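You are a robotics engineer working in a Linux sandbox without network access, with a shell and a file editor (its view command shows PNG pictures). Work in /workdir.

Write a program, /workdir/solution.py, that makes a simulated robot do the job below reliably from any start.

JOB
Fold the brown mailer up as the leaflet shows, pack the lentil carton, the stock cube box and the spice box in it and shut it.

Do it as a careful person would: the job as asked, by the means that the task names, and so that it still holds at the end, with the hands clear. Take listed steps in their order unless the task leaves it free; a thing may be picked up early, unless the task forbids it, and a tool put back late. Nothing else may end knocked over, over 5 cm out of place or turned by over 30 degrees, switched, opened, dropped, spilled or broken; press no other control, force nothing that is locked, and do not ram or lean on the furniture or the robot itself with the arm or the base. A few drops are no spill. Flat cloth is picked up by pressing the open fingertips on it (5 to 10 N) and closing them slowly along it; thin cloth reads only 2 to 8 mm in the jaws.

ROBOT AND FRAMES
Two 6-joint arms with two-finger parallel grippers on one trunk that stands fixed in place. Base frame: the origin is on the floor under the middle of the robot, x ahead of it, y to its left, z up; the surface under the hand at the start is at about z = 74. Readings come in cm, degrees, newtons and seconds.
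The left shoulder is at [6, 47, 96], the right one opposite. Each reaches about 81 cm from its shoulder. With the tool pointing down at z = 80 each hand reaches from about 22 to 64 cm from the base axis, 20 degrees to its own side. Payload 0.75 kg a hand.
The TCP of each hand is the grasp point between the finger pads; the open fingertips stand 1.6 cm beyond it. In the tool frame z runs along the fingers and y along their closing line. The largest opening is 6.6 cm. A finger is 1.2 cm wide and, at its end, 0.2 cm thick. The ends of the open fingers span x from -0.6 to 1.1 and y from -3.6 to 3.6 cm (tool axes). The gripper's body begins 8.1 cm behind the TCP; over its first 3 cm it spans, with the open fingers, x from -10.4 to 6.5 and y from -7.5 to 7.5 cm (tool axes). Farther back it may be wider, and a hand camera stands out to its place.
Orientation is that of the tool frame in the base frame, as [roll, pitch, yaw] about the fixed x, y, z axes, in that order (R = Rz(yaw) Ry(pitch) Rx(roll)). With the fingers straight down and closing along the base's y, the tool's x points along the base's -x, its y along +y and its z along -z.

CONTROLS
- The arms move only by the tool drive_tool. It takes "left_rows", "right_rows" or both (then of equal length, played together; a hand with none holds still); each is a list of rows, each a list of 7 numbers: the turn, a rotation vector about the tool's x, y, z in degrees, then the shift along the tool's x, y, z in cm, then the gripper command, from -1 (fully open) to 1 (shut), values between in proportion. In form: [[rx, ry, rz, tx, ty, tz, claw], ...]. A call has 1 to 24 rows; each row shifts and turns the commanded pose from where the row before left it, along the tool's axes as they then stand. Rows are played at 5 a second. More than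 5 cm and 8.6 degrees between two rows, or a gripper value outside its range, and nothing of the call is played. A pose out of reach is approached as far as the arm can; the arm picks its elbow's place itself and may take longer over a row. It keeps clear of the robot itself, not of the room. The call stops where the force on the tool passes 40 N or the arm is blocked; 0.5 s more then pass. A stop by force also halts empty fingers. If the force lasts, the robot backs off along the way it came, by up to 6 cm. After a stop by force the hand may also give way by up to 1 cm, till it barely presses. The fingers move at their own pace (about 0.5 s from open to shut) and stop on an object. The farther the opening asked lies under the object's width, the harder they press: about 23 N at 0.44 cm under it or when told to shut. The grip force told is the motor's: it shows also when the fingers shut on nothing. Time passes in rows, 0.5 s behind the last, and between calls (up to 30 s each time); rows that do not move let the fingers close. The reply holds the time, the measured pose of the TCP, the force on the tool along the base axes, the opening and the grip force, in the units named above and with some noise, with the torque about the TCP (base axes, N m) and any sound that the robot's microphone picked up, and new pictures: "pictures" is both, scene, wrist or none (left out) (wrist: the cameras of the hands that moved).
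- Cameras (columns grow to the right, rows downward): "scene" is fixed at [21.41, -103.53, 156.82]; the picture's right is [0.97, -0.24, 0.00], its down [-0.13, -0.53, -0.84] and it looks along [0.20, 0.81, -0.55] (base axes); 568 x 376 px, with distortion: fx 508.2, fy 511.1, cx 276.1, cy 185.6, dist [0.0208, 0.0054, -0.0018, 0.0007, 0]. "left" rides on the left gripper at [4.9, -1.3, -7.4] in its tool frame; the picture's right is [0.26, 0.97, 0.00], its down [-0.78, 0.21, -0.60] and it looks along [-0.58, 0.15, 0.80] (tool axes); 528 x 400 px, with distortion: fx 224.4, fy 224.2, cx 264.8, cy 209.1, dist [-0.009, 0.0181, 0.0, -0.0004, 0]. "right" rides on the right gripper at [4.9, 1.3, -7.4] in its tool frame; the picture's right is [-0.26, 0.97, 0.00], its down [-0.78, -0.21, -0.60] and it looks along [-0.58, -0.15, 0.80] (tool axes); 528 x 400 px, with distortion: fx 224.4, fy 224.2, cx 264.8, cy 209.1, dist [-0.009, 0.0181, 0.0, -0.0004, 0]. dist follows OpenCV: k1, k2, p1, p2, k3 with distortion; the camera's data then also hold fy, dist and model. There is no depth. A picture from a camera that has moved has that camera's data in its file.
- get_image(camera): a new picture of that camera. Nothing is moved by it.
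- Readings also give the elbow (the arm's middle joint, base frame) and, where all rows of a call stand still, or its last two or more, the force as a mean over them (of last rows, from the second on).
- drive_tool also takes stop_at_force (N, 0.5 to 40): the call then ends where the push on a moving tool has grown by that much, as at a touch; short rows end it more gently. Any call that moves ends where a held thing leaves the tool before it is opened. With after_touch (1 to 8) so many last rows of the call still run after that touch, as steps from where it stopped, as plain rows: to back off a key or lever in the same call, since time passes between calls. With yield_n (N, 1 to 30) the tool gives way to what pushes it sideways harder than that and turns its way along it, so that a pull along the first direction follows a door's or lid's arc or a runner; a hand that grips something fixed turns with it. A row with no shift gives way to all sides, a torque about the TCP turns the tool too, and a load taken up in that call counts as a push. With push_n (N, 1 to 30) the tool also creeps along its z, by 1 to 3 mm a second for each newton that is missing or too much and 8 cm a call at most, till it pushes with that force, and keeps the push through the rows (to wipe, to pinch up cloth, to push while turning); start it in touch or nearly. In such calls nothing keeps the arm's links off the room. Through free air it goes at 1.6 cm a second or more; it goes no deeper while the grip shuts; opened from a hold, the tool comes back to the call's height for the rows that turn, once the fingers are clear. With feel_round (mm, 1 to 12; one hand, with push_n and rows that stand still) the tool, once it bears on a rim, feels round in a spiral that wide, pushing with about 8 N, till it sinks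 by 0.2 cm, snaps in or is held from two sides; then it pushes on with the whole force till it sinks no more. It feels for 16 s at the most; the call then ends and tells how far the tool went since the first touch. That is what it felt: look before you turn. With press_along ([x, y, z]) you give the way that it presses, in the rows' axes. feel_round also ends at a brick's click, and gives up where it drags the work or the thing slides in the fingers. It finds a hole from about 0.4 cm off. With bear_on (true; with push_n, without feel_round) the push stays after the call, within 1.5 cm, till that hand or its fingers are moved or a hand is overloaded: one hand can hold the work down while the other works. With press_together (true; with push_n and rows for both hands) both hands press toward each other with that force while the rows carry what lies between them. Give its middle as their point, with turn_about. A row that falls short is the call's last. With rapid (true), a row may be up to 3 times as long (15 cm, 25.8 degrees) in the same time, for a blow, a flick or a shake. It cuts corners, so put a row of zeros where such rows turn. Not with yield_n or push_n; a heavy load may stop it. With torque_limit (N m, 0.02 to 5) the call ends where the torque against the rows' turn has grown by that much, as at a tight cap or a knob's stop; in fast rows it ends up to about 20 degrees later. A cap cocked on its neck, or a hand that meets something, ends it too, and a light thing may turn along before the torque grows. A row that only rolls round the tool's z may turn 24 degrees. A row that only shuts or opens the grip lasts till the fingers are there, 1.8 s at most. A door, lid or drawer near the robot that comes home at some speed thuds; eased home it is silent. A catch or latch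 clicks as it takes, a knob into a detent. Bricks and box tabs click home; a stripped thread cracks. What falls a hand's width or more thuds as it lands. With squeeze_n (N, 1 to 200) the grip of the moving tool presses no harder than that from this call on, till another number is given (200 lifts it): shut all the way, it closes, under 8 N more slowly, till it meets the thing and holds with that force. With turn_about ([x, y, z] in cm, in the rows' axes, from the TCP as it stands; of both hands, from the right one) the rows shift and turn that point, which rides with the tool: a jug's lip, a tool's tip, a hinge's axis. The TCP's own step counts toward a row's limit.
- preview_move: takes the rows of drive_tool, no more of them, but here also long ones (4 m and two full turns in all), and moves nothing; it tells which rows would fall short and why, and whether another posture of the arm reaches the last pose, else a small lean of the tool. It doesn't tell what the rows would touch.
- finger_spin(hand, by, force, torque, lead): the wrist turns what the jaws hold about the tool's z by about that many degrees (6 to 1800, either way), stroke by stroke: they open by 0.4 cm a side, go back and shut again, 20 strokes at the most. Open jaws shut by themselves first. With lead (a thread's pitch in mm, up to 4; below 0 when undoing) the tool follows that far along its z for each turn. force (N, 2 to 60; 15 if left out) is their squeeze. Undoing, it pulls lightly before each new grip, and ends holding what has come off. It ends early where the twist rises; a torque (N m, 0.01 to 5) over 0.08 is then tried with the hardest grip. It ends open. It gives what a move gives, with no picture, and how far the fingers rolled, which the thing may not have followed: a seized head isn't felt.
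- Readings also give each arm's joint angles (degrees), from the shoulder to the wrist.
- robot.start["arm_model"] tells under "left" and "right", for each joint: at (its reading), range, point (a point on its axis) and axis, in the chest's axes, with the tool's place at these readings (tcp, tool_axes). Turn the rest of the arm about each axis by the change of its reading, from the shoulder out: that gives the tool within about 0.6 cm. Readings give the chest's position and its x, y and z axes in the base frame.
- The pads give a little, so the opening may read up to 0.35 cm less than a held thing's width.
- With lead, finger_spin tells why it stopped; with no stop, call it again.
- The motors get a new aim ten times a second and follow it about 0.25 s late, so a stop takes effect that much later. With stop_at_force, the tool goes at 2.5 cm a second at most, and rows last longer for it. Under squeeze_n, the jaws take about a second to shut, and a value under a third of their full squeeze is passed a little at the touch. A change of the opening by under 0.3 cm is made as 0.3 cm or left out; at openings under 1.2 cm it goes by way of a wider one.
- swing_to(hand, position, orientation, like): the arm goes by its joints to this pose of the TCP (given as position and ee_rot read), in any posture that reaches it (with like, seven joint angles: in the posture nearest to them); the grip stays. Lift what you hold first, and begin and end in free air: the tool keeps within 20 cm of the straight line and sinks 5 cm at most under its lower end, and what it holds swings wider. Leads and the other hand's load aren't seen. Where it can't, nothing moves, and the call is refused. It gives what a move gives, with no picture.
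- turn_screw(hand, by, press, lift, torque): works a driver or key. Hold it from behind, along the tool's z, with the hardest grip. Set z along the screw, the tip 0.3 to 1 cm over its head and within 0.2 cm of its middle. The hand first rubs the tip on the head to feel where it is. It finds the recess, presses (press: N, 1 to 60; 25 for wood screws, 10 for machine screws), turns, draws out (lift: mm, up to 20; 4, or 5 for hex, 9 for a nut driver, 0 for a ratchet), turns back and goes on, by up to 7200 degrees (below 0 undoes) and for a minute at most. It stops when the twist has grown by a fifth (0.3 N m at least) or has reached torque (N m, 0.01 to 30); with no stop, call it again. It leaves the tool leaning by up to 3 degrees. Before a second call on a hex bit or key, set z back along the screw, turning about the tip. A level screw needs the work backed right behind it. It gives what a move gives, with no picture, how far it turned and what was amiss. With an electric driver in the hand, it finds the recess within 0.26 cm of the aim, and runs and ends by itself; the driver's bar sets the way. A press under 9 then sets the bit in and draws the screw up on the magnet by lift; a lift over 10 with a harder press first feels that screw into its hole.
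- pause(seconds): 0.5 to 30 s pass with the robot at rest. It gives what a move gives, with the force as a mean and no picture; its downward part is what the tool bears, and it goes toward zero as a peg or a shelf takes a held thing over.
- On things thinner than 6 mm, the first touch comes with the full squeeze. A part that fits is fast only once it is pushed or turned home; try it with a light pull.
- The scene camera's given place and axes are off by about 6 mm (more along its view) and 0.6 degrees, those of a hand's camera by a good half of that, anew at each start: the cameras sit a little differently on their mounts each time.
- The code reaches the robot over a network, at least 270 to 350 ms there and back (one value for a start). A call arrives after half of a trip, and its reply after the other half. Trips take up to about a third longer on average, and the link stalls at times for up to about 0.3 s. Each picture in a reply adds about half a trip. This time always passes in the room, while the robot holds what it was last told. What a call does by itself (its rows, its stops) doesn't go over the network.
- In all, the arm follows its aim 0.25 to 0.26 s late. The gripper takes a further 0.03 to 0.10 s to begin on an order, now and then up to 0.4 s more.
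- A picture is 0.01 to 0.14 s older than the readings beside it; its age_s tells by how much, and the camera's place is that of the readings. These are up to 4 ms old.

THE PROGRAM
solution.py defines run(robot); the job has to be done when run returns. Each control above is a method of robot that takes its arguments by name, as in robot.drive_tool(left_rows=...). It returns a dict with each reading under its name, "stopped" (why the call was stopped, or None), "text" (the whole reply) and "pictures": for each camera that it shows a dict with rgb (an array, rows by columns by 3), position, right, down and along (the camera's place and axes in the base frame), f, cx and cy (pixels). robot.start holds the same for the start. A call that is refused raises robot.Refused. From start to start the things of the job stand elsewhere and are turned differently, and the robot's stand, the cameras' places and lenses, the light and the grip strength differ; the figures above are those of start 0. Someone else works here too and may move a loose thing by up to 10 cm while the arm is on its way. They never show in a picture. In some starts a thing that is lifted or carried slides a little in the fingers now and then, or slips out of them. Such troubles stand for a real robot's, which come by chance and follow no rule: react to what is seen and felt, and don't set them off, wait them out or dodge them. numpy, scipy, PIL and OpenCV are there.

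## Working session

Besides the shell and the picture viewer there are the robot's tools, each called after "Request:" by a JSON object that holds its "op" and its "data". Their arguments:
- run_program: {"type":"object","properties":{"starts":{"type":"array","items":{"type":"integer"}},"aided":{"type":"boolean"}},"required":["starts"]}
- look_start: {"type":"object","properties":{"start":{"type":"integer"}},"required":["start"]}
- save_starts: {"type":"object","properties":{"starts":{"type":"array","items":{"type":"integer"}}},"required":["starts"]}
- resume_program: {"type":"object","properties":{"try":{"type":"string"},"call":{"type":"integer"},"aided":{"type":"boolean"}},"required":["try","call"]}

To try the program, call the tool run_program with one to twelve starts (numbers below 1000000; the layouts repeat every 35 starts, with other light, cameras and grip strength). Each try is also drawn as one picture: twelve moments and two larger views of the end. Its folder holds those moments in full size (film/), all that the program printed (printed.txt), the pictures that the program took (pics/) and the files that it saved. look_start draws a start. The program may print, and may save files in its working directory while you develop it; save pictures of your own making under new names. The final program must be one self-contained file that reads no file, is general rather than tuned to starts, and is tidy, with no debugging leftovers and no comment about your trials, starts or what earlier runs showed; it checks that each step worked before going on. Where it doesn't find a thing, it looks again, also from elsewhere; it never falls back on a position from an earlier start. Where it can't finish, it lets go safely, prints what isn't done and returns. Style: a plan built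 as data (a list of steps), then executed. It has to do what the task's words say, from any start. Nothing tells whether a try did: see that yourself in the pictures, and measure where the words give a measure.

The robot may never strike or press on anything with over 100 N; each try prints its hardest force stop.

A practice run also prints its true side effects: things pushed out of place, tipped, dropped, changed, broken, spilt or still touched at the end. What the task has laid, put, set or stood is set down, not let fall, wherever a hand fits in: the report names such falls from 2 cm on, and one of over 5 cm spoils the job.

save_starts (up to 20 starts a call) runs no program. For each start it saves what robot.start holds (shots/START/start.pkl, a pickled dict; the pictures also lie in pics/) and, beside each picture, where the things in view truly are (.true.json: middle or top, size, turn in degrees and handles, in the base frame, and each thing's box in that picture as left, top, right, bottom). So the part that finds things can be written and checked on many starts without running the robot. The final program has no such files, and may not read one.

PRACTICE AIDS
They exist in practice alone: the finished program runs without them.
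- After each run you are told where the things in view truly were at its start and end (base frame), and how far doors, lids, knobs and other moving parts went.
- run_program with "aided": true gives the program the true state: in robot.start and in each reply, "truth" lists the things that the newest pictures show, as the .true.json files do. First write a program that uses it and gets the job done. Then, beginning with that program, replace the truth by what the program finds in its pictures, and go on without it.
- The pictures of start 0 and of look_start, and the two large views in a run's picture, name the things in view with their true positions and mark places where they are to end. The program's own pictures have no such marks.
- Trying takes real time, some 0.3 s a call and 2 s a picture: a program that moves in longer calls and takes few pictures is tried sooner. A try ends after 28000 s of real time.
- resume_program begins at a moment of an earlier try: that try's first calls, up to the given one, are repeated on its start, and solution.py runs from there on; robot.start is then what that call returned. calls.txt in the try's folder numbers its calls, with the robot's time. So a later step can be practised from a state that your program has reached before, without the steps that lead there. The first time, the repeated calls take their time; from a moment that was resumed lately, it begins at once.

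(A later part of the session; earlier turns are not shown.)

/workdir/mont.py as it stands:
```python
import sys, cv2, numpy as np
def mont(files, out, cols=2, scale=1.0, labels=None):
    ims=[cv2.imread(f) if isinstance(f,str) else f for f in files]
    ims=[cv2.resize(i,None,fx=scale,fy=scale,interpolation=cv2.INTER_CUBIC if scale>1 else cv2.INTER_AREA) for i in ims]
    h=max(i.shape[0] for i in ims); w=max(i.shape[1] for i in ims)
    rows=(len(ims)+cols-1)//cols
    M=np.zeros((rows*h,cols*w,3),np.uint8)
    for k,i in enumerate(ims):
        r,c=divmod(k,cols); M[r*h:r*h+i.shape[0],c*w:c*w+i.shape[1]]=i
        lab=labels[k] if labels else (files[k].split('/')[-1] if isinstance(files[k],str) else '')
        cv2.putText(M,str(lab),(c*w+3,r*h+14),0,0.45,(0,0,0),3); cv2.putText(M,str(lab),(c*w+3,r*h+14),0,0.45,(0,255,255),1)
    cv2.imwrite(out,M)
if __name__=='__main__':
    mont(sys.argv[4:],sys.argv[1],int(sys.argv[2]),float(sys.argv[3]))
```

Request:
{"op": "run_program", "data": {"starts": [0], "aided": true}}

```text
start 0: the program ran to its end; ended at 19 s after 8 calls; force stops 0; side effects: none; picture: runs/004_start0/film.png
truly, at the start (base frame, cm): brown mailer middle [33.6, -3.4, 74.1], turned -93.0 degrees; lentil carton middle [42.2, 25.1, 74.9], turned -101.0 degrees; brown mailer inside top [34.0, -3.4, 74.3], turned -93.0 degrees; stock cube box middle [47.4, 14.7, 74.9], turned -113.0 degrees; spice box middle [50.0, -24.7, 74.9], turned -76.0 degrees; brown mailer right outer wall middle [33.0, -16.1, 74.1], turned to -0.0 degrees (shut 90.0, open 0.0); brown mailer right wall top middle [32.8, -19.4, 74.1], turned to 0.0 degrees (shut 90.0, open 0.0); brown mailer right back ear middle [41.7, -15.9, 74.1], turned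 to 0.0 degrees (shut 90.0, open 0.0); brown mailer back wall middle [42.4, -3.8, 74.1], turned to -0.0 degrees (shut 90.0, open 0.0); brown mailer right front ear middle [24.4, -15.0, 74.1], turned to -0.0 degrees (shut 90.0, open 0.0); brown mailer front wall middle [24.9, -2.9, 74.1], turned to 0.0 degrees (shut 90.0, open 0.0); brown mailer right inner wall middle [32.7, -22.5, 74.1], turned to 0.0 degrees (shut 90.0, open 0.0); brown mailer left wall top middle [34.4, 12.6, 74.1], turned to 0.0 degrees (shut 90.0, open 0.0); brown mailer left outer wall middle [34.3, 9.3, 74.1], turned to -0.0 degrees (shut 90.0, open 0.0); brown mailer left inner wall middle [34.6, 15.8, 74.1], turned to 0.0 degrees (shut 90.0, open 0.0); brown mailer right lid wing middle [50.6, -15.1, 74.1], turned to 0.0 degrees (shut 90.0, open 0.0)
truly, at the end (base frame, cm): brown mailer middle [33.6, -3.4, 74.1], turned -93.0 degrees; lentil carton middle [42.2, 25.1, 74.9], turned -101.0 degrees; brown mailer inside top [34.0, -3.4, 74.3], turned -93.0 degrees; stock cube box middle [47.4, 14.7, 74.9], turned -113.0 degrees; spice box middle [50.0, -24.7, 74.9], turned -76.0 degrees; brown mailer right back ear middle [41.7, -15.9, 74.1], turned to 0.0 degrees (shut 90.0, open 0.0); brown mailer right lid wing middle [50.6, -15.1, 74.1], turned to 0.0 degrees (shut 90.0, open 0.0); brown mailer right outer wall middle [33.0, -16.1, 74.1], turned to -0.0 degrees (shut 90.0, open 0.0); brown mailer back wall middle [42.4, -3.8, 74.1], turned to -0.0 degrees (shut 90.0, open 0.0); brown mailer right wall top middle [32.8, -19.4, 74.1], turned to 0.0 degrees (shut 90.0, open 0.0); brown mailer lid middle [51.0, -4.3, 74.1], turned to -0.0 degrees (shut 90.0, open 0.0); brown mailer right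 inner wall middle [32.7, -22.5, 74.1], turned to 0.0 degrees (shut 90.0, open 0.0); brown mailer right front ear middle [24.4, -15.0, 74.1], turned to -0.0 degrees (shut 90.0, open 0.0); brown mailer front wall middle [24.9, -2.9, 74.1], turned to 0.0 degrees (shut 90.0, open 0.0); brown mailer left outer wall middle [34.3, 9.3, 74.1], turned to -0.0 degrees (shut 90.0, open 0.0); brown mailer tuck flap middle [59.3, -4.7, 74.1], turned to -0.0 degrees (shut 90.0, open 0.0)
truly, parts that move: brown mailer right outer wall turns from 90 (shut) to 0 (open) degrees: -0 at the start, -0 to -0 on the way, -0 at the end; brown mailer right wall top turns from 90 (shut) to 0 (open) degrees: 0 at the start, 0 to 0 on the way, 0 at the end; brown mailer right back ear turns from 90 (shut) to 0 (open) degrees: 0 at the start, 0 to 0 on the way, 0 at the end; brown mailer back wall turns from 90 (shut) to 0 (open) degrees: -0 at the start, -0 to -0 on the way, -0 at the end; brown mailer right front ear turns from 90 (shut) to 0 (open) degrees: -0 at the start, -0 to -0 on the way, -0 at the end; brown mailer front wall turns from 90 (shut) to 0 (open) degrees: 0 at the start, 0 to 0 on the way, 0 at the end; brown mailer right inner wall turns from 90 (shut) to 0 (open) degrees: 0 at the start, 0 to 0 on the way, 0 at the end; brown mailer left wall top turns from 90 (shut) to 0 (open) degrees: 0 at the start, 0 to 0 on the way, 0 at the end
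wing', 'centre': [50.6, -15.1, 74.1], 'handles': [[51.8, -17.1, 74.1]], 'moves': 'turns', 'axis': [-1.0, 0.05, 0.0], 'pivot': [50.4, -13.0, 74.1], 'now': 0.0, 'shut_open': [90.0, 0.0]}, {'name': 'brown mailer left lid wing', 'centre': [51.7, 6.5, 74.1], 'handles': [[53.1, 8.4, 74.1]], 'moves': 'turns', 'axis': [1.0, -0.05, 0.0], 'pivot': [51.3, 4.4, 74.1], 'now': 0.0, 'shut_open': [90.0, 0.0]}, {'name': 'brown mailer right back ear', 'centre': [41.7, -15.9, 74.1], 'handles': [[41.2, -18.0, 74.1]], 'moves': 'turns', 'axis': [-1.0, 0.05, 0.0], 'pivot': [42.0, -13.3, 74.1], 'now': 0.0, 'shut_open': [90.0, 0.0]}, {'name': 'brown mailer left back ear', 'centre': [42.9, 8.3, 74.1], 'handles': [[42.6, 10.4, 74.1]], 'moves': 'turns', 'axis': [1.0, -0.05, 0.0], 'pivot': [43.0, 5.6, 74.1], 'now': 0.0, 'shut_open': [90.0, 0.0]}, {'name': 'brown mailer left inner wall', 'centre': [34.6, 15.8, 74.1], 'handles': [[34.7, 17.8, 74.1]], 'moves': 'turns', 'axis': [1.0, -0.05, 0.0], 'pivot': [34.5, 12.9, 74.1], 'now': 0.0, 'shut_open': [90.0, 0.0]}, {'name': 'brown mailer left wall top', 'centre': [34.4, 12.6, 74.1], 'moves': 'turns', 'axis': [1.0, -0.05, 0.0], 'pivot': [34.4, 12.2, 74.1], 'now': 0.0, 'shut_open': [90.0, 0.0]}, {'name': 'brown mailer left outer wall', 'centre': [34.3, 9.3, 74.1], 'moves': 'turns', 'axis': [1.0, -0.05, 0.0], 'pivot': [34.1, 6.4, 74.1], 'now': -0.0, 'shut_open': [90.0, 0.0]}, {'name': 'brown mailer left front ear', 'centre': [25.6, 9.1, 74.1], 'handles': [[26.1, 11.2, 74.1]], 'moves': 'turns', 'axis': [1.0, -0.05, 0.0], 'pivot': [25.2, 6.5, 74.1], 'now': -0.0, 'shut_open': [90.0, 0.0]}]
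right cmd [60. -6. 97.] err [-8.57  1.1   2.47] [-0.1  2.  -0. ] F [-3.0, -2.8, 1.6] None 3.6
right cmd [60.  4. 97.] err [-8.55 -8.87  2.48] [ 0.   1.9 -0. ] F [-2.0, -3.0, 0.0] None 4.8
right cmd [50. -4. 98.] err [ 0.69 -1.18  0.57] [ -0.1 -54.4   0.3] F [4.2, 6.1, -0.3] None 6.3
right cmd [38. -4. 98.] err [ 5.71 -1.43 -9.7 ] [ -0.7 -53.9   0.5] F [7.2, 11.0, -1.3] None 8.2
right cmd [ 38. -14.  90.] err [12.14 -1.57 -5.87] [ -0.6 -54.   -0. ] F [8.3, 7.4, -3.2] None 10.1
right cmd [ 25. -14.  92.] err [ 16.27  -0.95 -15.99] [  0.7 -54.9  -0.7] F [1.0, 0.6, 1.8] None 14.2
left cmd [38.  0. 92.] err [-0.21  0.1   0.07] [ 0.1 -0.3 -0.1] F [-6.5, 5.7, 0.5] None 14.2
right cmd [ 30. -14.  92.] err [ 13.15  -1.1  -13.88] [  1.6 -45.8 -22.6] F [2.6, 2.9, -7.9] None 18.0
left cmd [30.  0. 92.] err [ 1.73 -0.15 -0.82] [ 0.6  0.4 -0.3] F [6.6, -7.4, -2.5] None 18.0
```

```bash
cd /workdir; ls -R runs/004_start0 | head -60; cut -c1-600 runs/004_start0/printed.txt; cat runs/004_start0/calls.txt | cut -c1-300
```

```text
runs/004_start0:
calls.txt
film
film.png
pics
printed.txt
solution.py

runs/004_start0/film:
00_0s.png
01_0s.png
02_6s.png
03_6s.png
04_6s.png
05_14s.png
06_14s.png
07_18s.png
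08_18s.png
09_18s.png
10_19s.png
11_19s.png

runs/004_start0/pics:
000_left.json
000_left.png
000_right.json
000_right.png
000_scene.json
000_scene.png
001_left.json
001_left.png
001_right.json
001_right.png
002_right.json
002_right.png
003_right.json
003_right.png
004_right.json
004_right.png
006_right.json
006_right.png
007_right.json
007_right.png
008_left.json
008_left.png
008_right.json
008_right.png
008_scene.json
008_scene.png
009_left.json
009_left.png
009_right.json
009_right.png
009_scene.json
009_scene.png
dict_keys(['stopped', 'text', 'time_s', 'left_position', 'left_ee_rot', 'left_wrist_force', 'left_moment', 'left_width', 'left_gripper_force', 'left_joint angles', 'left_elbow', 'right_position', 'right_ee_rot', 'right_wrist_force', 'right_moment', 'right_width', 'right_gripper_force', 'right_joint angles', 'right_elbow', 'chest position', 'chest axes', 'truth', 'pictures', 'arm_model']) ['Refused', '__class__', '__delattr__', '__dict__', '__dir__', '__doc__', '__eq__', '__firstlineno__', '__format__', '__ge__', '__getattr__', '__getattribute__', '__getstate__', '__gt__', '__hash__', '__init__
left cmd [ 30.  25. 103.] err [ 0.17  0.   -0.09] [ 0.1  0.3 -0. ] F [5.4, -6.1, 2.2] None 2.1
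right cmd [ 52.  -4. 100.] err [-1.34 -0.4  -0.19] [0.1 2.  0.3] F [-5.8, -6.6, -0.9] None 2.1
time_s: 2.1
left_position: [30.17, 25.0, 102.91]
left_ee_rot: [179.9, -0.3, 180.0]
left_wrist_force: [5.4, -6.1, 2.2]
left_moment: [0.17, 0.05, 0.01]
left_width: 6.59
left_gripper_force: 0.0
left_joint angles: [42.2, -5.6, 0.0, 102.4, 0.2, 83.5, 42.1]
left_elbow: [8.21, 45.02, 126.4]
right_position: [50.66, -4.4, 99.81]
right_ee_rot: [179.9, 23.0, -179.7]
right_wrist_force: [-5.8, -6.6, -0.9]
right_moment: [0.11, 0.01, 0.06]
right_width: 6.59
right_gripper_force: 0.1
right_joint angles: [49.1, 54.3, 0.0, 17.1, -17.0, 92.8, 45.6]
right_elbow: [24.21, -26.0, 108.68]
right hand out of reach, approached as far as the arm can: row 5 (row 5: the arm is stretched; short by 1.5 cm and 2.0 degrees)
left joints allow a turn about the tool's z of: [210.0, -130.0]
right joints allow a turn about the tool's z of: [130.0, -220.0]
chest position: [-0.0, 0.01, 96.0]
chest axes: [[1.0, 0.0, 0.0], [0.0, 1.0, 0.0], [0.0, 0.0, 1.0]]
dict_keys(['stopped', 'text', 'time_s', 'left_position', 'left_ee_rot', 'left_wrist_force', 'left_moment', 'left_width', 'left_gripper_force', 'left_joint angles', 'left_elbow', 'right_position', 'right_ee_rot', 'right_wrist_force', 'right_moment', 'right_width', 'right_gripper_force', 'right_joint angles', 'right_elbow', 'right hand out of reach, approached as far as the arm can', "left joints allow a turn about the tool's z of", "right joints allow a turn about the tool's z of", 'chest position', 'chest axes', 'truth', 'pictures'])
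[{'name': 'brown mailer', 'centre': [33.6, -3.4, 74.1], 'size': [19.6, 11.8, 0.3], 'yaw': -93.0, 'tilt': 0, 'foot_top_z': [74.0, 74.3]}, {'name': 'lentil carton', 'centre': [42.2, 25.1, 74.9], 'size': [5.0, 9.0, 1.8], 'yaw': -101.0, 'tilt': 0, 'foot_top_z': [74.0, 75.8]}, {'name': 'brown mailer inside', 'top': [34.0, -3.4, 74.3], 'size': [15.2, 9.1], 'yaw': -93.0}, {'name': 'stock cube box', 'centre': [47.4, 14.7, 74.9], 'size': [4.5, 6.5, 1.8], 'yaw': -113.0, 'tilt': 0, 'foot_top_z': [74.0, 75.8]}, {'name': 'spice box', 'centre': [50.0, -24.7, 74.9], 'size': [4.5, 5.5, 1.8], 'yaw': -76.0, 'ti
right cmd [60. -6. 97.] err [-8.57  1.1   2.47] [-0.1  2.  -0. ] F [-3.0, -2.8, 1.6] None 3.6
right cmd [60.  4. 97.] err [-8.55 -8.87  2.48] [ 0.   1.9 -0. ] F [-2.0, -3.0, 0.0] None 4.8
right cmd [50. -4. 98.] err [ 0.69 -1.18  0.57] [ -0.1 -54.4   0.3] F [4.2, 6.1, -0.3] None 6.3
right cmd [38. -4. 98.] err [ 5.71 -1.43 -9.7 ] [ -0.7 -53.9   0.5] F [7.2, 11.0, -1.3] None 8.2
right cmd [ 38. -14.  90.] err [12.14 -1.57 -5.87] [ -0.6 -54.   -0. ] F [8.3, 7.4, -3.2] None 10.1
right cmd [ 25. -14.  92.] err [ 16.27  -0.95 -15.99] [  0.7 -54.9  -0.7] F [1.0, 0.6, 1.8] None 14.2
left cmd [38.  0. 92.] err [-0.21  0.1   0.07] [ 0.1 -0.3 -0.1] F [-6.5, 5.7, 0.5] None 14.2
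right cmd [ 30. -14.  92.] err [ 13.15  -1.1  -13.88] [  1.6 -45.8 -22.6] F [2.6, 2.9, -7.9] None 18.0
left cmd [30.  0. 92.] err [ 1.73 -0.15 -0.82] [ 0.6  0.4 -0.3] F [6.6, -7.4, -2.5] None 18.0
1 2.1 s drive_tool
2 3.6 s drive_tool
3 4.8 s drive_tool
4 6.3 s drive_tool
5 8.2 s drive_tool
6 10.1 s drive_tool
7 14.2 s drive_tool
8 18.0 s drive_tool
```

View /workdir/runs/004_start0/film.png

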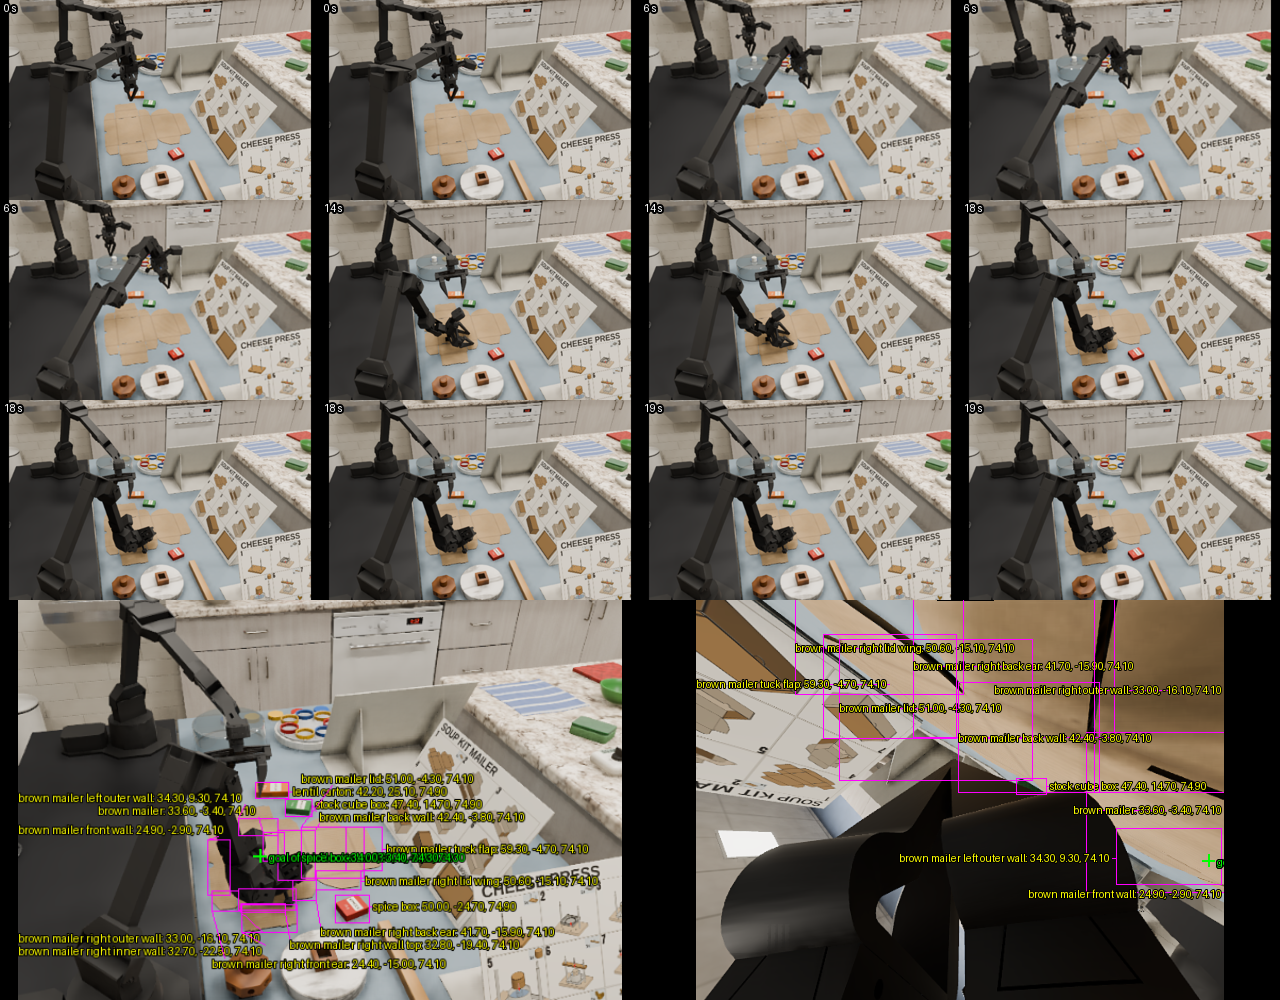

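```bash
cd /workdir; python3 - <<'E'
import cv2
from mont import mont
ims=[cv2.imread(f'runs/004_start0/pics/{n}.png')[::-1,::-1].copy() for n in ['001_right','002_right','004_right','006_right']]
mont(ims,'v/a.png',2,1.7)
E
```

```text
(no output)
```

View /workdir/v/a.png

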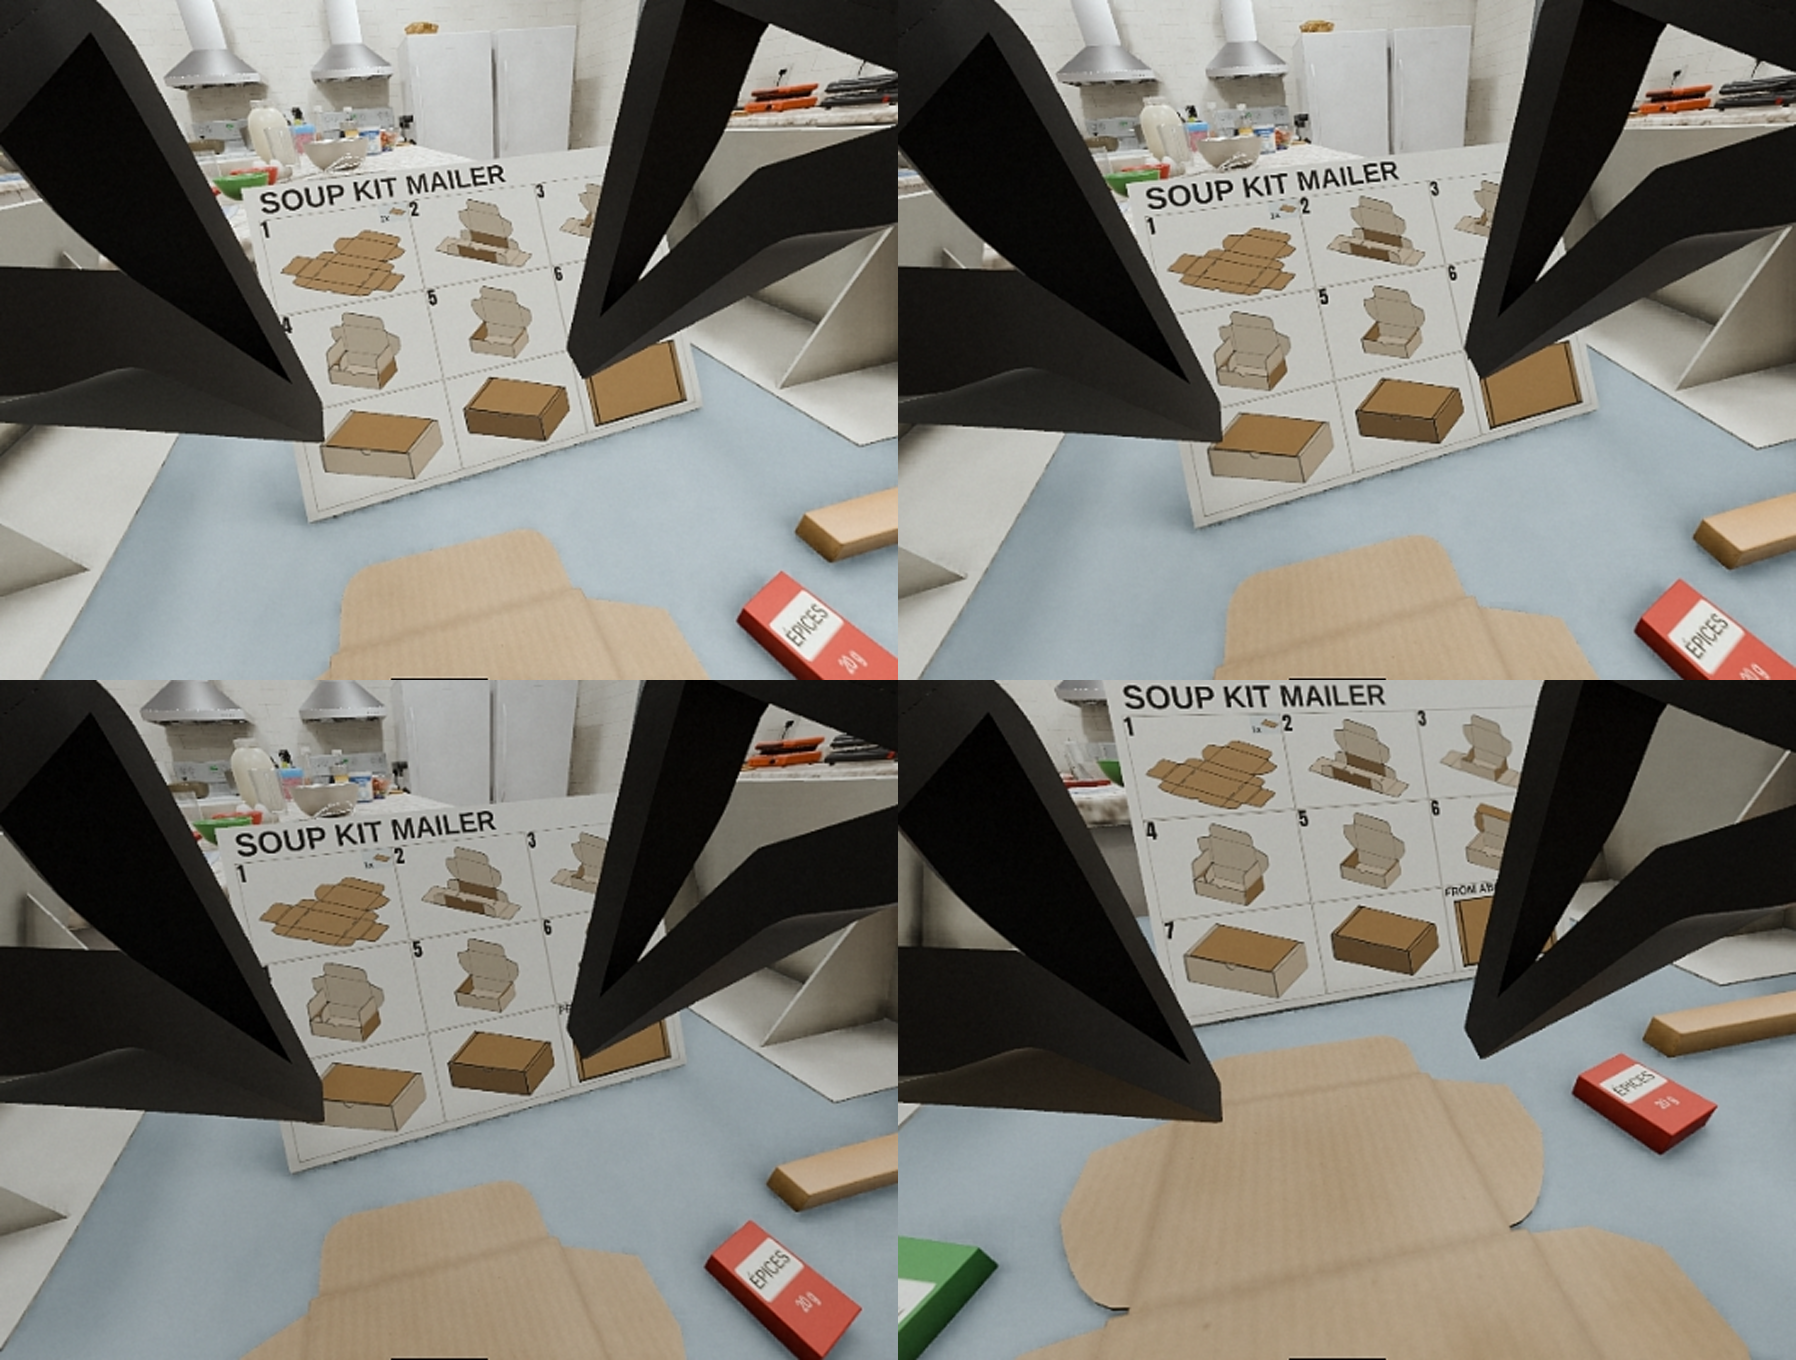

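```bash
cd /workdir; python3 - <<'E'
import cv2,numpy as np
from mont import mont
a=cv2.imread('runs/004_start0/pics/006_right.png')[::-1,::-1].copy()
b=cv2.imread('shots/0/pics/000_right.png')[::-1,::-1].copy()
c=cv2.imread('shots/4/pics/000_scene.png')
d=cv2.imread('shots/1/pics/000_scene.png')
f=lambda i,s:cv2.resize(i,None,fx=s,fy=s,interpolation=cv2.INTER_LANCZOS4)
mont([f(a[0:200,120:370],3.6),f(b[0:140,90:340],3.6),f(c[60:370,360:568],3),f(d[20:220,60:260],4)],'v/a.png',2,1,labels='abcd')
E
```

```text
(no output)
```

View /workdir/v/a.png

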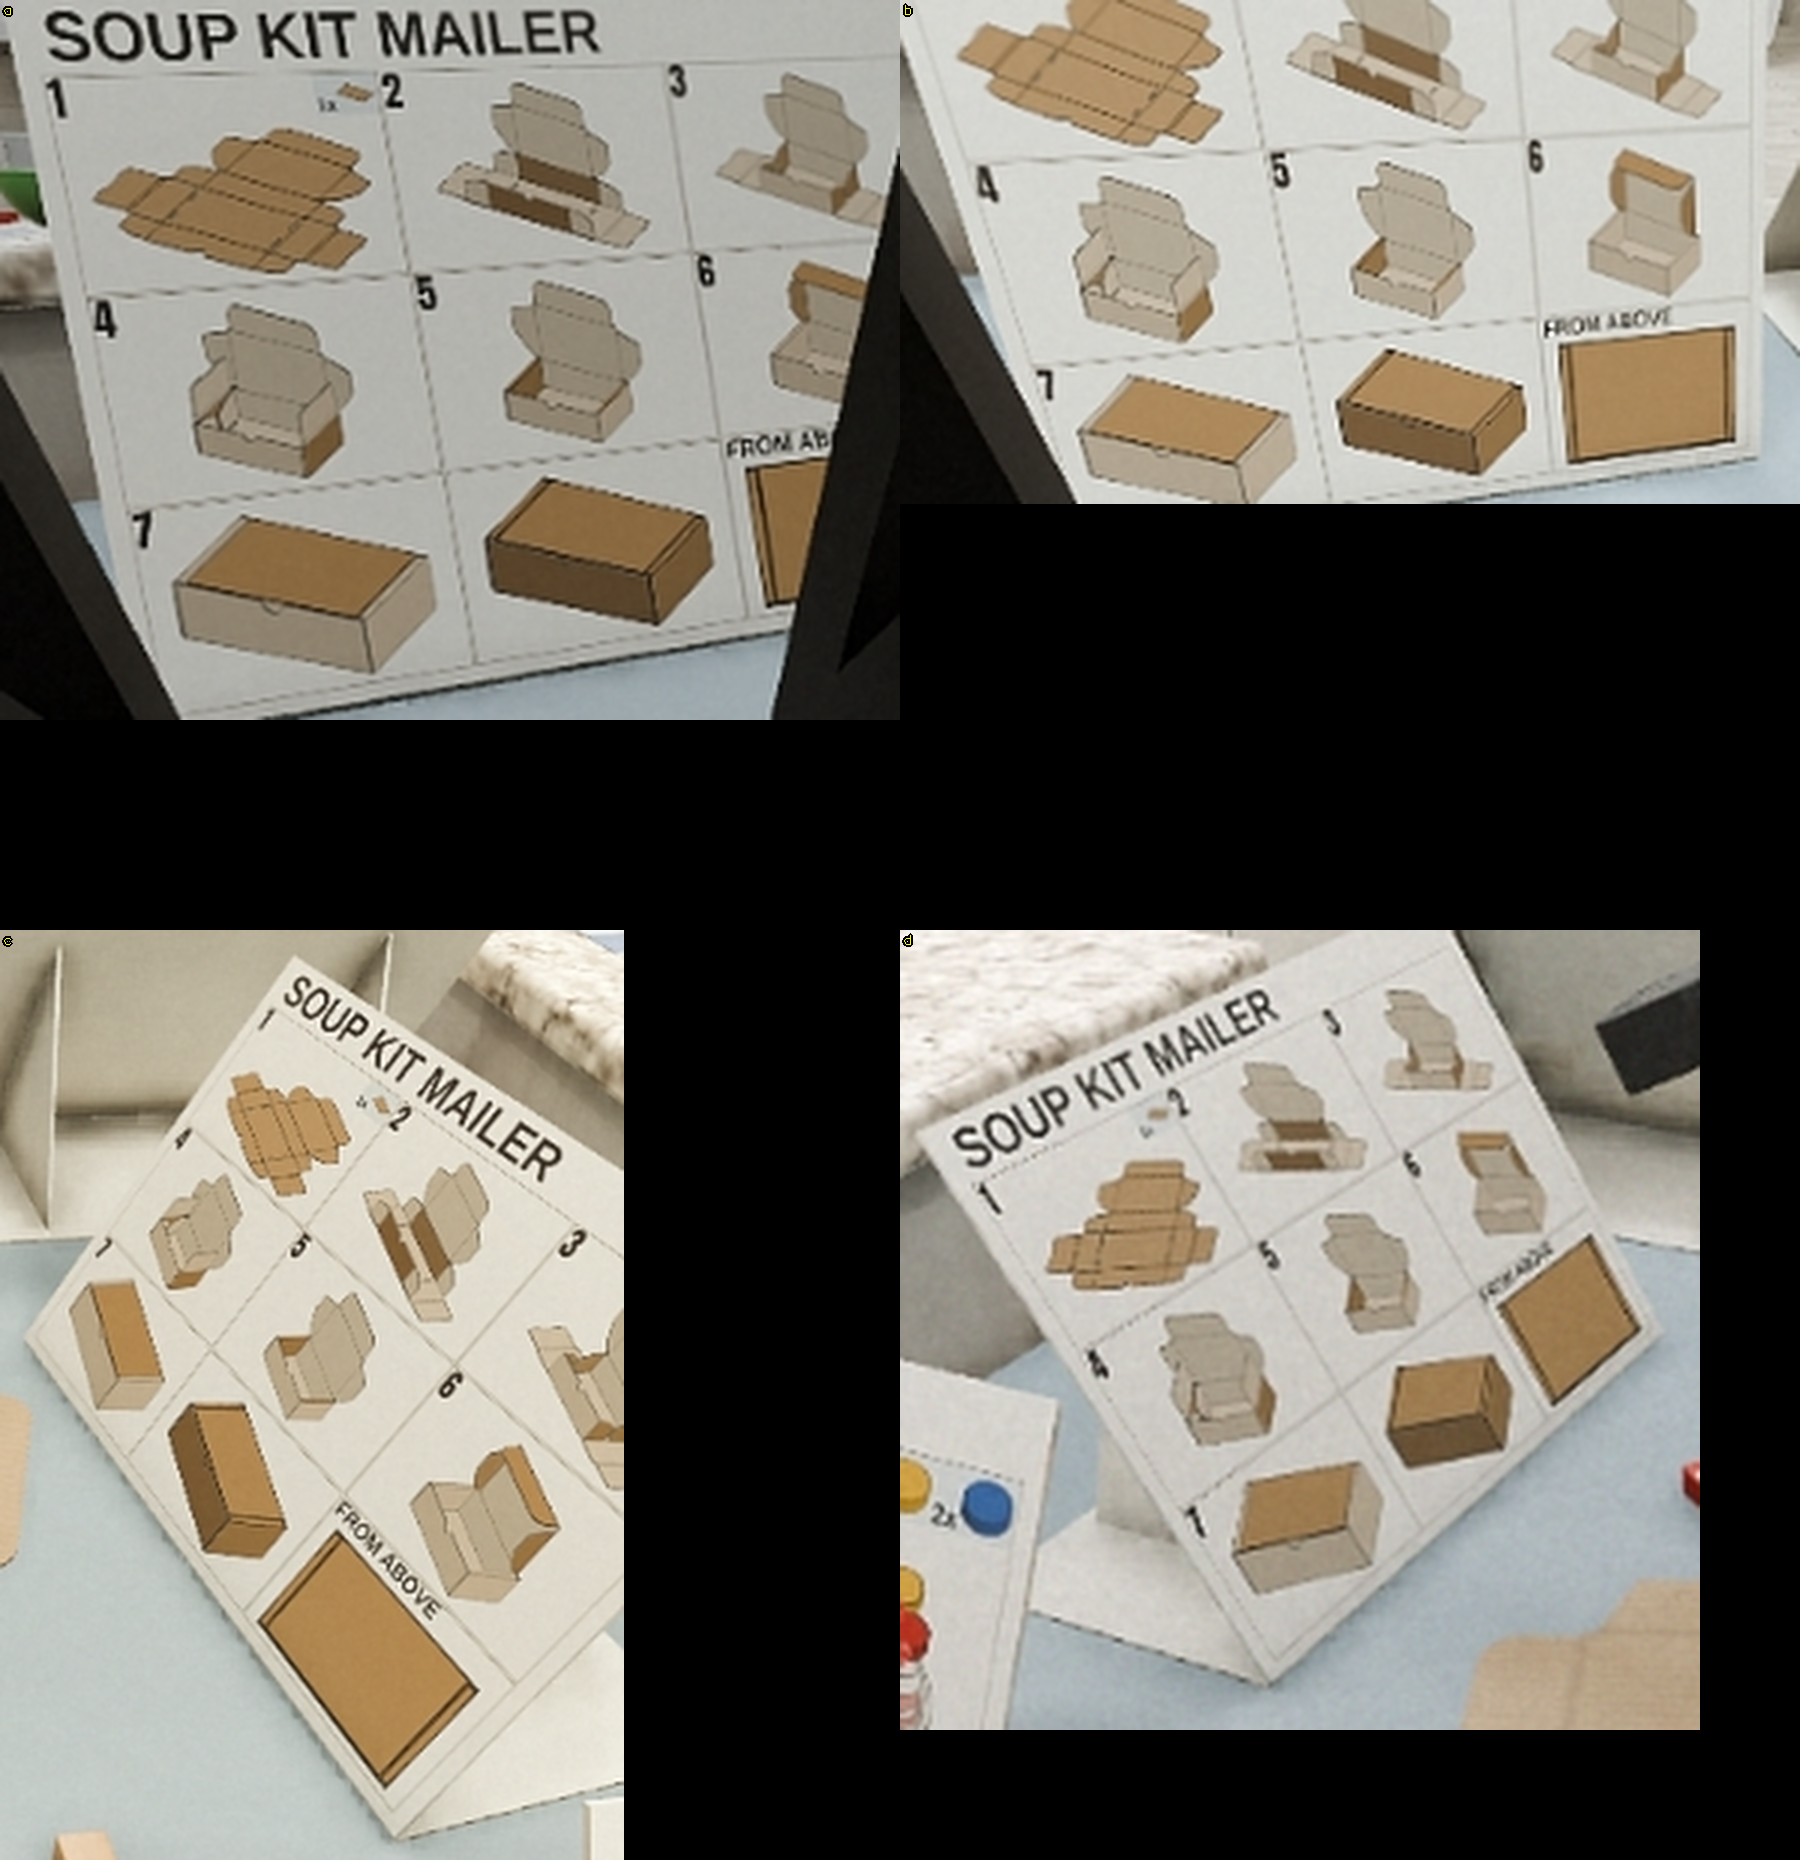

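```bash
cd /workdir; cat > lib0.py <<'E'
import numpy as np, cv2, pickle, json
from scipy.spatial.transform import Rotation as Rot
def RPY(r): return Rot.from_euler('xyz',r,degrees=True).as_matrix()
def Rz(a): return Rot.from_euler('z',a,degrees=True).as_matrix()
def Ry(a): return Rot.from_euler('y',a,degrees=True).as_matrix()
def Rx(a): return Rot.from_euler('x',a,degrees=True).as_matrix()
DOWN=np.diag([-1.,1,-1])
def camR(c):
    R=np.array([c['right'],c['down'],c['along']],float).T
    u,s,vt=np.linalg.svd(R); return u@vt
def proj(c,P,R=None,p=None):
    R=camR(c) if R is None else R; p=np.array(c['position']) if p is None else p
    Q=(np.asarray(P,float)-p)@R
    x=Q[...,0]/Q[...,2]; y=Q[...,1]/Q[...,2]; k1,k2,p1,p2,k3=c['dist']; r2=x*x+y*y
    d=1+k1*r2+k2*r2*r2
    return np.stack([c['f']*(x*d+2*p1*x*y+p2*(r2+2*x*x))+c['cx'], c['fy']*(y*d+p1*(r2+2*y*y)+2*p2*x*y)+c['cy']],-1)
def ray(c,uv):
    K=np.array([[c['f'],0,c['cx']],[0,c['fy'],c['cy']],[0,0,1]])
    n=cv2.undistortPoints(np.array(uv,float).reshape(-1,1,2),K,np.array(c['dist'],float)).reshape(-1,2)
    return np.c_[n,np.ones(len(n))]
def onplane(c,uv,z):
    d=ray(c,uv)@camR(c).T; p=np.array(c['position']); return p+d*((z-p[2])/d[:,2])[:,None]
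def load(path):
    c=json.load(open(path+'.json')); c['rgb']=cv2.imread(path+'.png')[:,:,::-1].copy(); return c
def truth(i):
    T={}
    for c in ['scene','left','right']:
        for t in json.load(open(f'shots/{i}/pics/000_{c}.true.json'))['things']: T[t['name']]=t
    return T
E
python3 - <<'E'
from lib0 import *
from mont import mont
ims=[]
for i in [0,1,3,4,8,12]:
    c=load(f'shots/{i}/pics/000_scene')
    s=6
    X,Y=np.meshgrid(np.arange(95,5,-1/s),np.arange(55,-55,-1/s),indexing='ij')
    uv=proj(c,np.stack([X,Y,0*X+74.2],-1)).astype(np.float32)
    im=cv2.remap(c['rgb'][:,:,::-1],uv[...,0],uv[...,1],cv2.INTER_CUBIC)
    for x in range(10,95,10): cv2.line(im,(0,(95-x)*s),(12,(95-x)*s),(0,0,255)); cv2.putText(im,str(x),(14,(95-x)*s+4),0,0.4,(0,0,255))
    for y in range(-50,55,10): cv2.putText(im,str(y),((55-y)*s-8,85*s+20),0,0.4,(0,0,255))
    ims.append(im)
mont(ims,'v/a.png',3,0.9,labels=[0,1,3,4,8,12])
E
```

```text
(no output)
```

View /workdir/v/a.png

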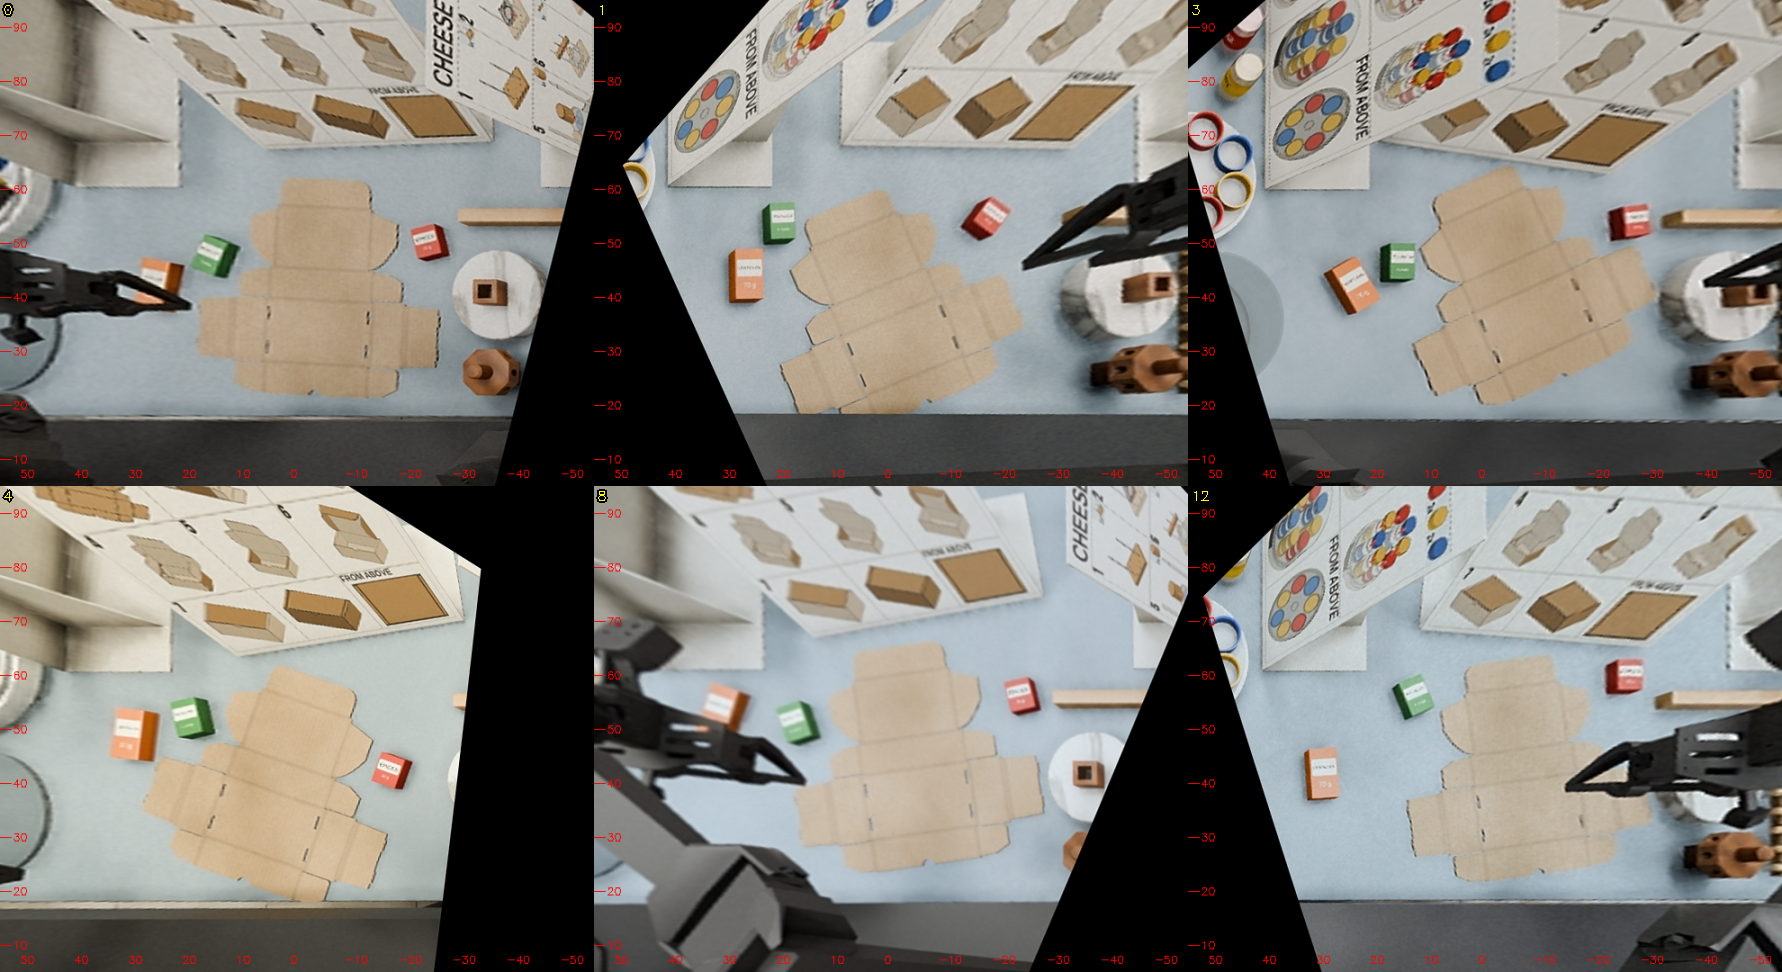

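```bash
cd /workdir; cat >> lib0.py <<'E'
def rv(v): return Rot.from_rotvec(v).as_matrix()
def logR(R): return Rot.from_matrix(R).as_rotvec()
class Kin:
    def __init__(s,m,chest=np.array([0,0,96.])):
        k=[0,1,3,4,5,6]
        s.at=np.array(m['at'])[k]; s.rng=np.array(m['range'])[k]; s.pt=np.array(m['point'])[k]+chest
        s.ax=np.array(m['axis'])[k]; s.ax/=np.linalg.norm(s.ax,axis=1)[:,None]
        s.tcp=np.array(m['tcp'])+chest; u,_,vt=np.linalg.svd(np.array(m['tool_axes']).T); s.R0=u@vt
    def fk(s,q,full=False):
        R=np.eye(3); t=np.zeros(3); P=[];A=[]
        for a,p,d in zip(s.ax,s.pt,np.radians(q-s.at)):
            P.append(R@p+t); A.append(R@a); r=cv2.Rodrigues(a*d)[0]; t=t+R@(p-r@p); R=R@r
        p=R@s.tcp+t
        return (p,R@s.R0,np.array(P),np.array(A)) if full else (p,R@s.R0)
    def ik(s,p,R,q=None):
        q=s.at.copy() if q is None else np.array(q,float)
        for i in range(80):
            p1,R1,P,A=s.fk(q,True); e=np.r_[p-p1,20*cv2.Rodrigues(R@R1.T)[0].ravel()]
            if np.linalg.norm(e)<0.01: break
            J=np.r_[np.cross(A,p1-P).T,20*A.T]
            dq=np.degrees(np.linalg.solve(J.T@J+1.0*np.eye(6),J.T@e)); dq*=min(1,15/np.abs(dq).max())
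            q=np.clip(q+dq,s.rng[:,0],s.rng[:,1])
        return q,np.linalg.norm(e)
E
python3 - <<'E'
from lib0 import *
s=pickle.load(open('shots/0/start.pkl','rb'))
K={h:Kin(s['arm_model'][h]) for h in ('left','right')}
print(K['right'].fk(np.array([49.1,54.3,17.1,-17,92.8,45.6]))[0], K['left'].fk(np.array([42.2,-5.6,102.4,.2,83.5,42.1]))[0])
# reach map for right hand, tip on the table, various tool directions
for name,R in [('down',DOWN),('in20',Rx(20)@DOWN),('in45',Rx(45)@DOWN),('fwd30',Ry(-30)@DOWN),('back30',Ry(30)@DOWN),('back30in30',Rx(30)@Ry(30)@DOWN),('out20',Rx(-20)@DOWN)]:
    print(name,R[:,2].round(2))
    for x in range(60,15,-8):
        ys=[y for y in range(-40,40,1) if K['right'].ik(np.array([x,y,75.])-1.6*R[:,2],R)[1]<0.1]
        print('  x',x,'ymax',max(ys) if ys else None,end=';')
    print()
E
```

```text
[50.64367193 -4.38141839 99.85022904] [ 30.17268882  24.9959988  102.91231047]
down [ 0.  0. -1.]
  x 60 ymax -21;  x 52 ymax -9;  x 44 ymax -1;  x 36 ymax 4;  x 28 ymax 8;  x 20 ymax 11;
in20 [ 0.    0.34 -0.94]
  x 60 ymax -15;  x 52 ymax -2;  x 44 ymax 6;  x 36 ymax 12;  x 28 ymax 15;  x 20 ymax 18;
in45 [ 0.    0.71 -0.71]
  x 60 ymax -10;  x 52 ymax 4;  x 44 ymax 12;  x 36 ymax 18;  x 28 ymax 22;  x 20 ymax 24;
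fwd30 [ 0.5   0.   -0.87]
  x 60 ymax -7;  x 52 ymax 0;  x 44 ymax 5;  x 36 ymax 9;  x 28 ymax 11;  x 20 ymax 12;
back30 [-0.5   0.   -0.87]
  x 60 ymax None;  x 52 ymax -30;  x 44 ymax -14;  x 36 ymax -4;  x 28 ymax 2;  x 20 ymax 7;
back30in30 [-0.5   0.43 -0.75]
  x 60 ymax None;  x 52 ymax -23;  x 44 ymax -5;  x 36 ymax 4;  x 28 ymax 11;  x 20 ymax 15;
out20 [ 0.   -0.34 -0.94]
  x 60 ymax -29;  x 52 ymax -17;  x 44 ymax -9;  x 36 ymax -3;  x 28 ymax 1;  x 20 ymax 3;
```

```bash
cd /workdir; cat > mv0.py <<'E'
class B:
    def __init__(s,robot):
        s.r=robot; s.last=robot.start; s.log=[]
        s.cmd={h:s.pose(h) for h in('left','right')}; s.g={'left':-1,'right':-1}
    def pose(s,h): return np.array(s.last[h+'_position']),RPY(s.last[h+'_ee_rot'])
    def go(s,pictures='none',v=4.,w=7.,left=None,right=None,tag='',**kw):
        T={h:t for h,t in (('left',left),('right',right)) if t is not None}
        n=1
        for h,(p,R,g) in T.items():
            p0,R0=s.cmd[h]
            n=max(n,int(np.ceil(np.linalg.norm(np.array(p)-p0)/v)),int(np.ceil(np.degrees(Rot.from_matrix(R0.T@R).magnitude())/w)))
        rows={}
        for h,(p,R,g) in T.items():
            p0,R0=s.cmd[h]; r=Rot.from_matrix(R0.T@R).as_rotvec()/n; dp=(np.array(p)-p0)/n
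            Rk=R0; rr=[]
            for k in range(n):
                rr.append([*np.degrees(r),*(Rk.T@dp),g]); Rk=Rk@rv(r)
            rr+= [[0,0,0,0,0,0,g]]*(2 if pictures!='none' else 0)
            rows[h+'_rows']=[[float(x) for x in r] for r in rr]; s.cmd[h]=(np.array(p,float),R); m=len(rr)
        for i in range(0,m,24):
            s.last=s.r.drive_tool(pictures=pictures if i+24>=m else 'none',**kw,**{k:v[i:i+24] for k,v in rows.items()})
        s.log.append(s.last)
        for h in T:
            p,R=s.pose(h); print(len(s.log)-1,tag,h[0],'cmd',s.cmd[h][0].round(2),'err',(p-s.cmd[h][0]).round(2),np.degrees(logR(R@s.cmd[h][1].T)).round(1),'F',s.last[h+'_wrist_force'],'w',s.last[h+'_width'],s.last['stopped'] or '',s.last['time_s'])
E
cat > exp.py <<'E'
def run(robot):
    b=B(robot)
    print(robot.preview_move(left_rows=[[0,0,0,1,0,0,-1]])['text'])
    b.go(left=([30,22,100],DOWN,-1),right=([30,-22,100],DOWN,-1),pictures='wrist')
    for g in (-0.5,0,0.5,1):
        b.go(left=([30,22,100],DOWN,g),right=([30,-22,100],DOWN,g),pictures='wrist')
    for i in range(6):
        b.go(right=([30,-22+0.1*(i+1),100],DOWN,-1))
    for i in range(3):
        b.go(right=([30,-22+0.1*(5-i),100],DOWN,-1))
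    views=[([28,-12,95],Rz(45)@DOWN),([30,-18,84],Rz(90)@DOWN),([40,-16,84],Rz(70)@DOWN),([30,-10,84],Rz(50)@Ry(-20)@DOWN),([45,-10,84],DOWN),([30,-20,84],Rz(20)@Ry(25)@DOWN),([28,-8,82],Rz(30)@Ry(15)@DOWN),([30,-12,84],Rx(40)@DOWN)]
    S=np.diag([1.,-1,1])
    for p,R in views:
        b.go(right=(p,R,-1),pictures='wrist')
    b.go(right=([30,-25,100],DOWN,-1))
    for p,R in views:
        b.go(left=(S@p+[0,-4,0],S@R@S,-1),pictures='wrist')
    pickle.dump([robot.start]+b.log,open('log.pkl','wb'))
E
cat lib0.py mv0.py exp.py > solution.py
```

```text
(no output)
```

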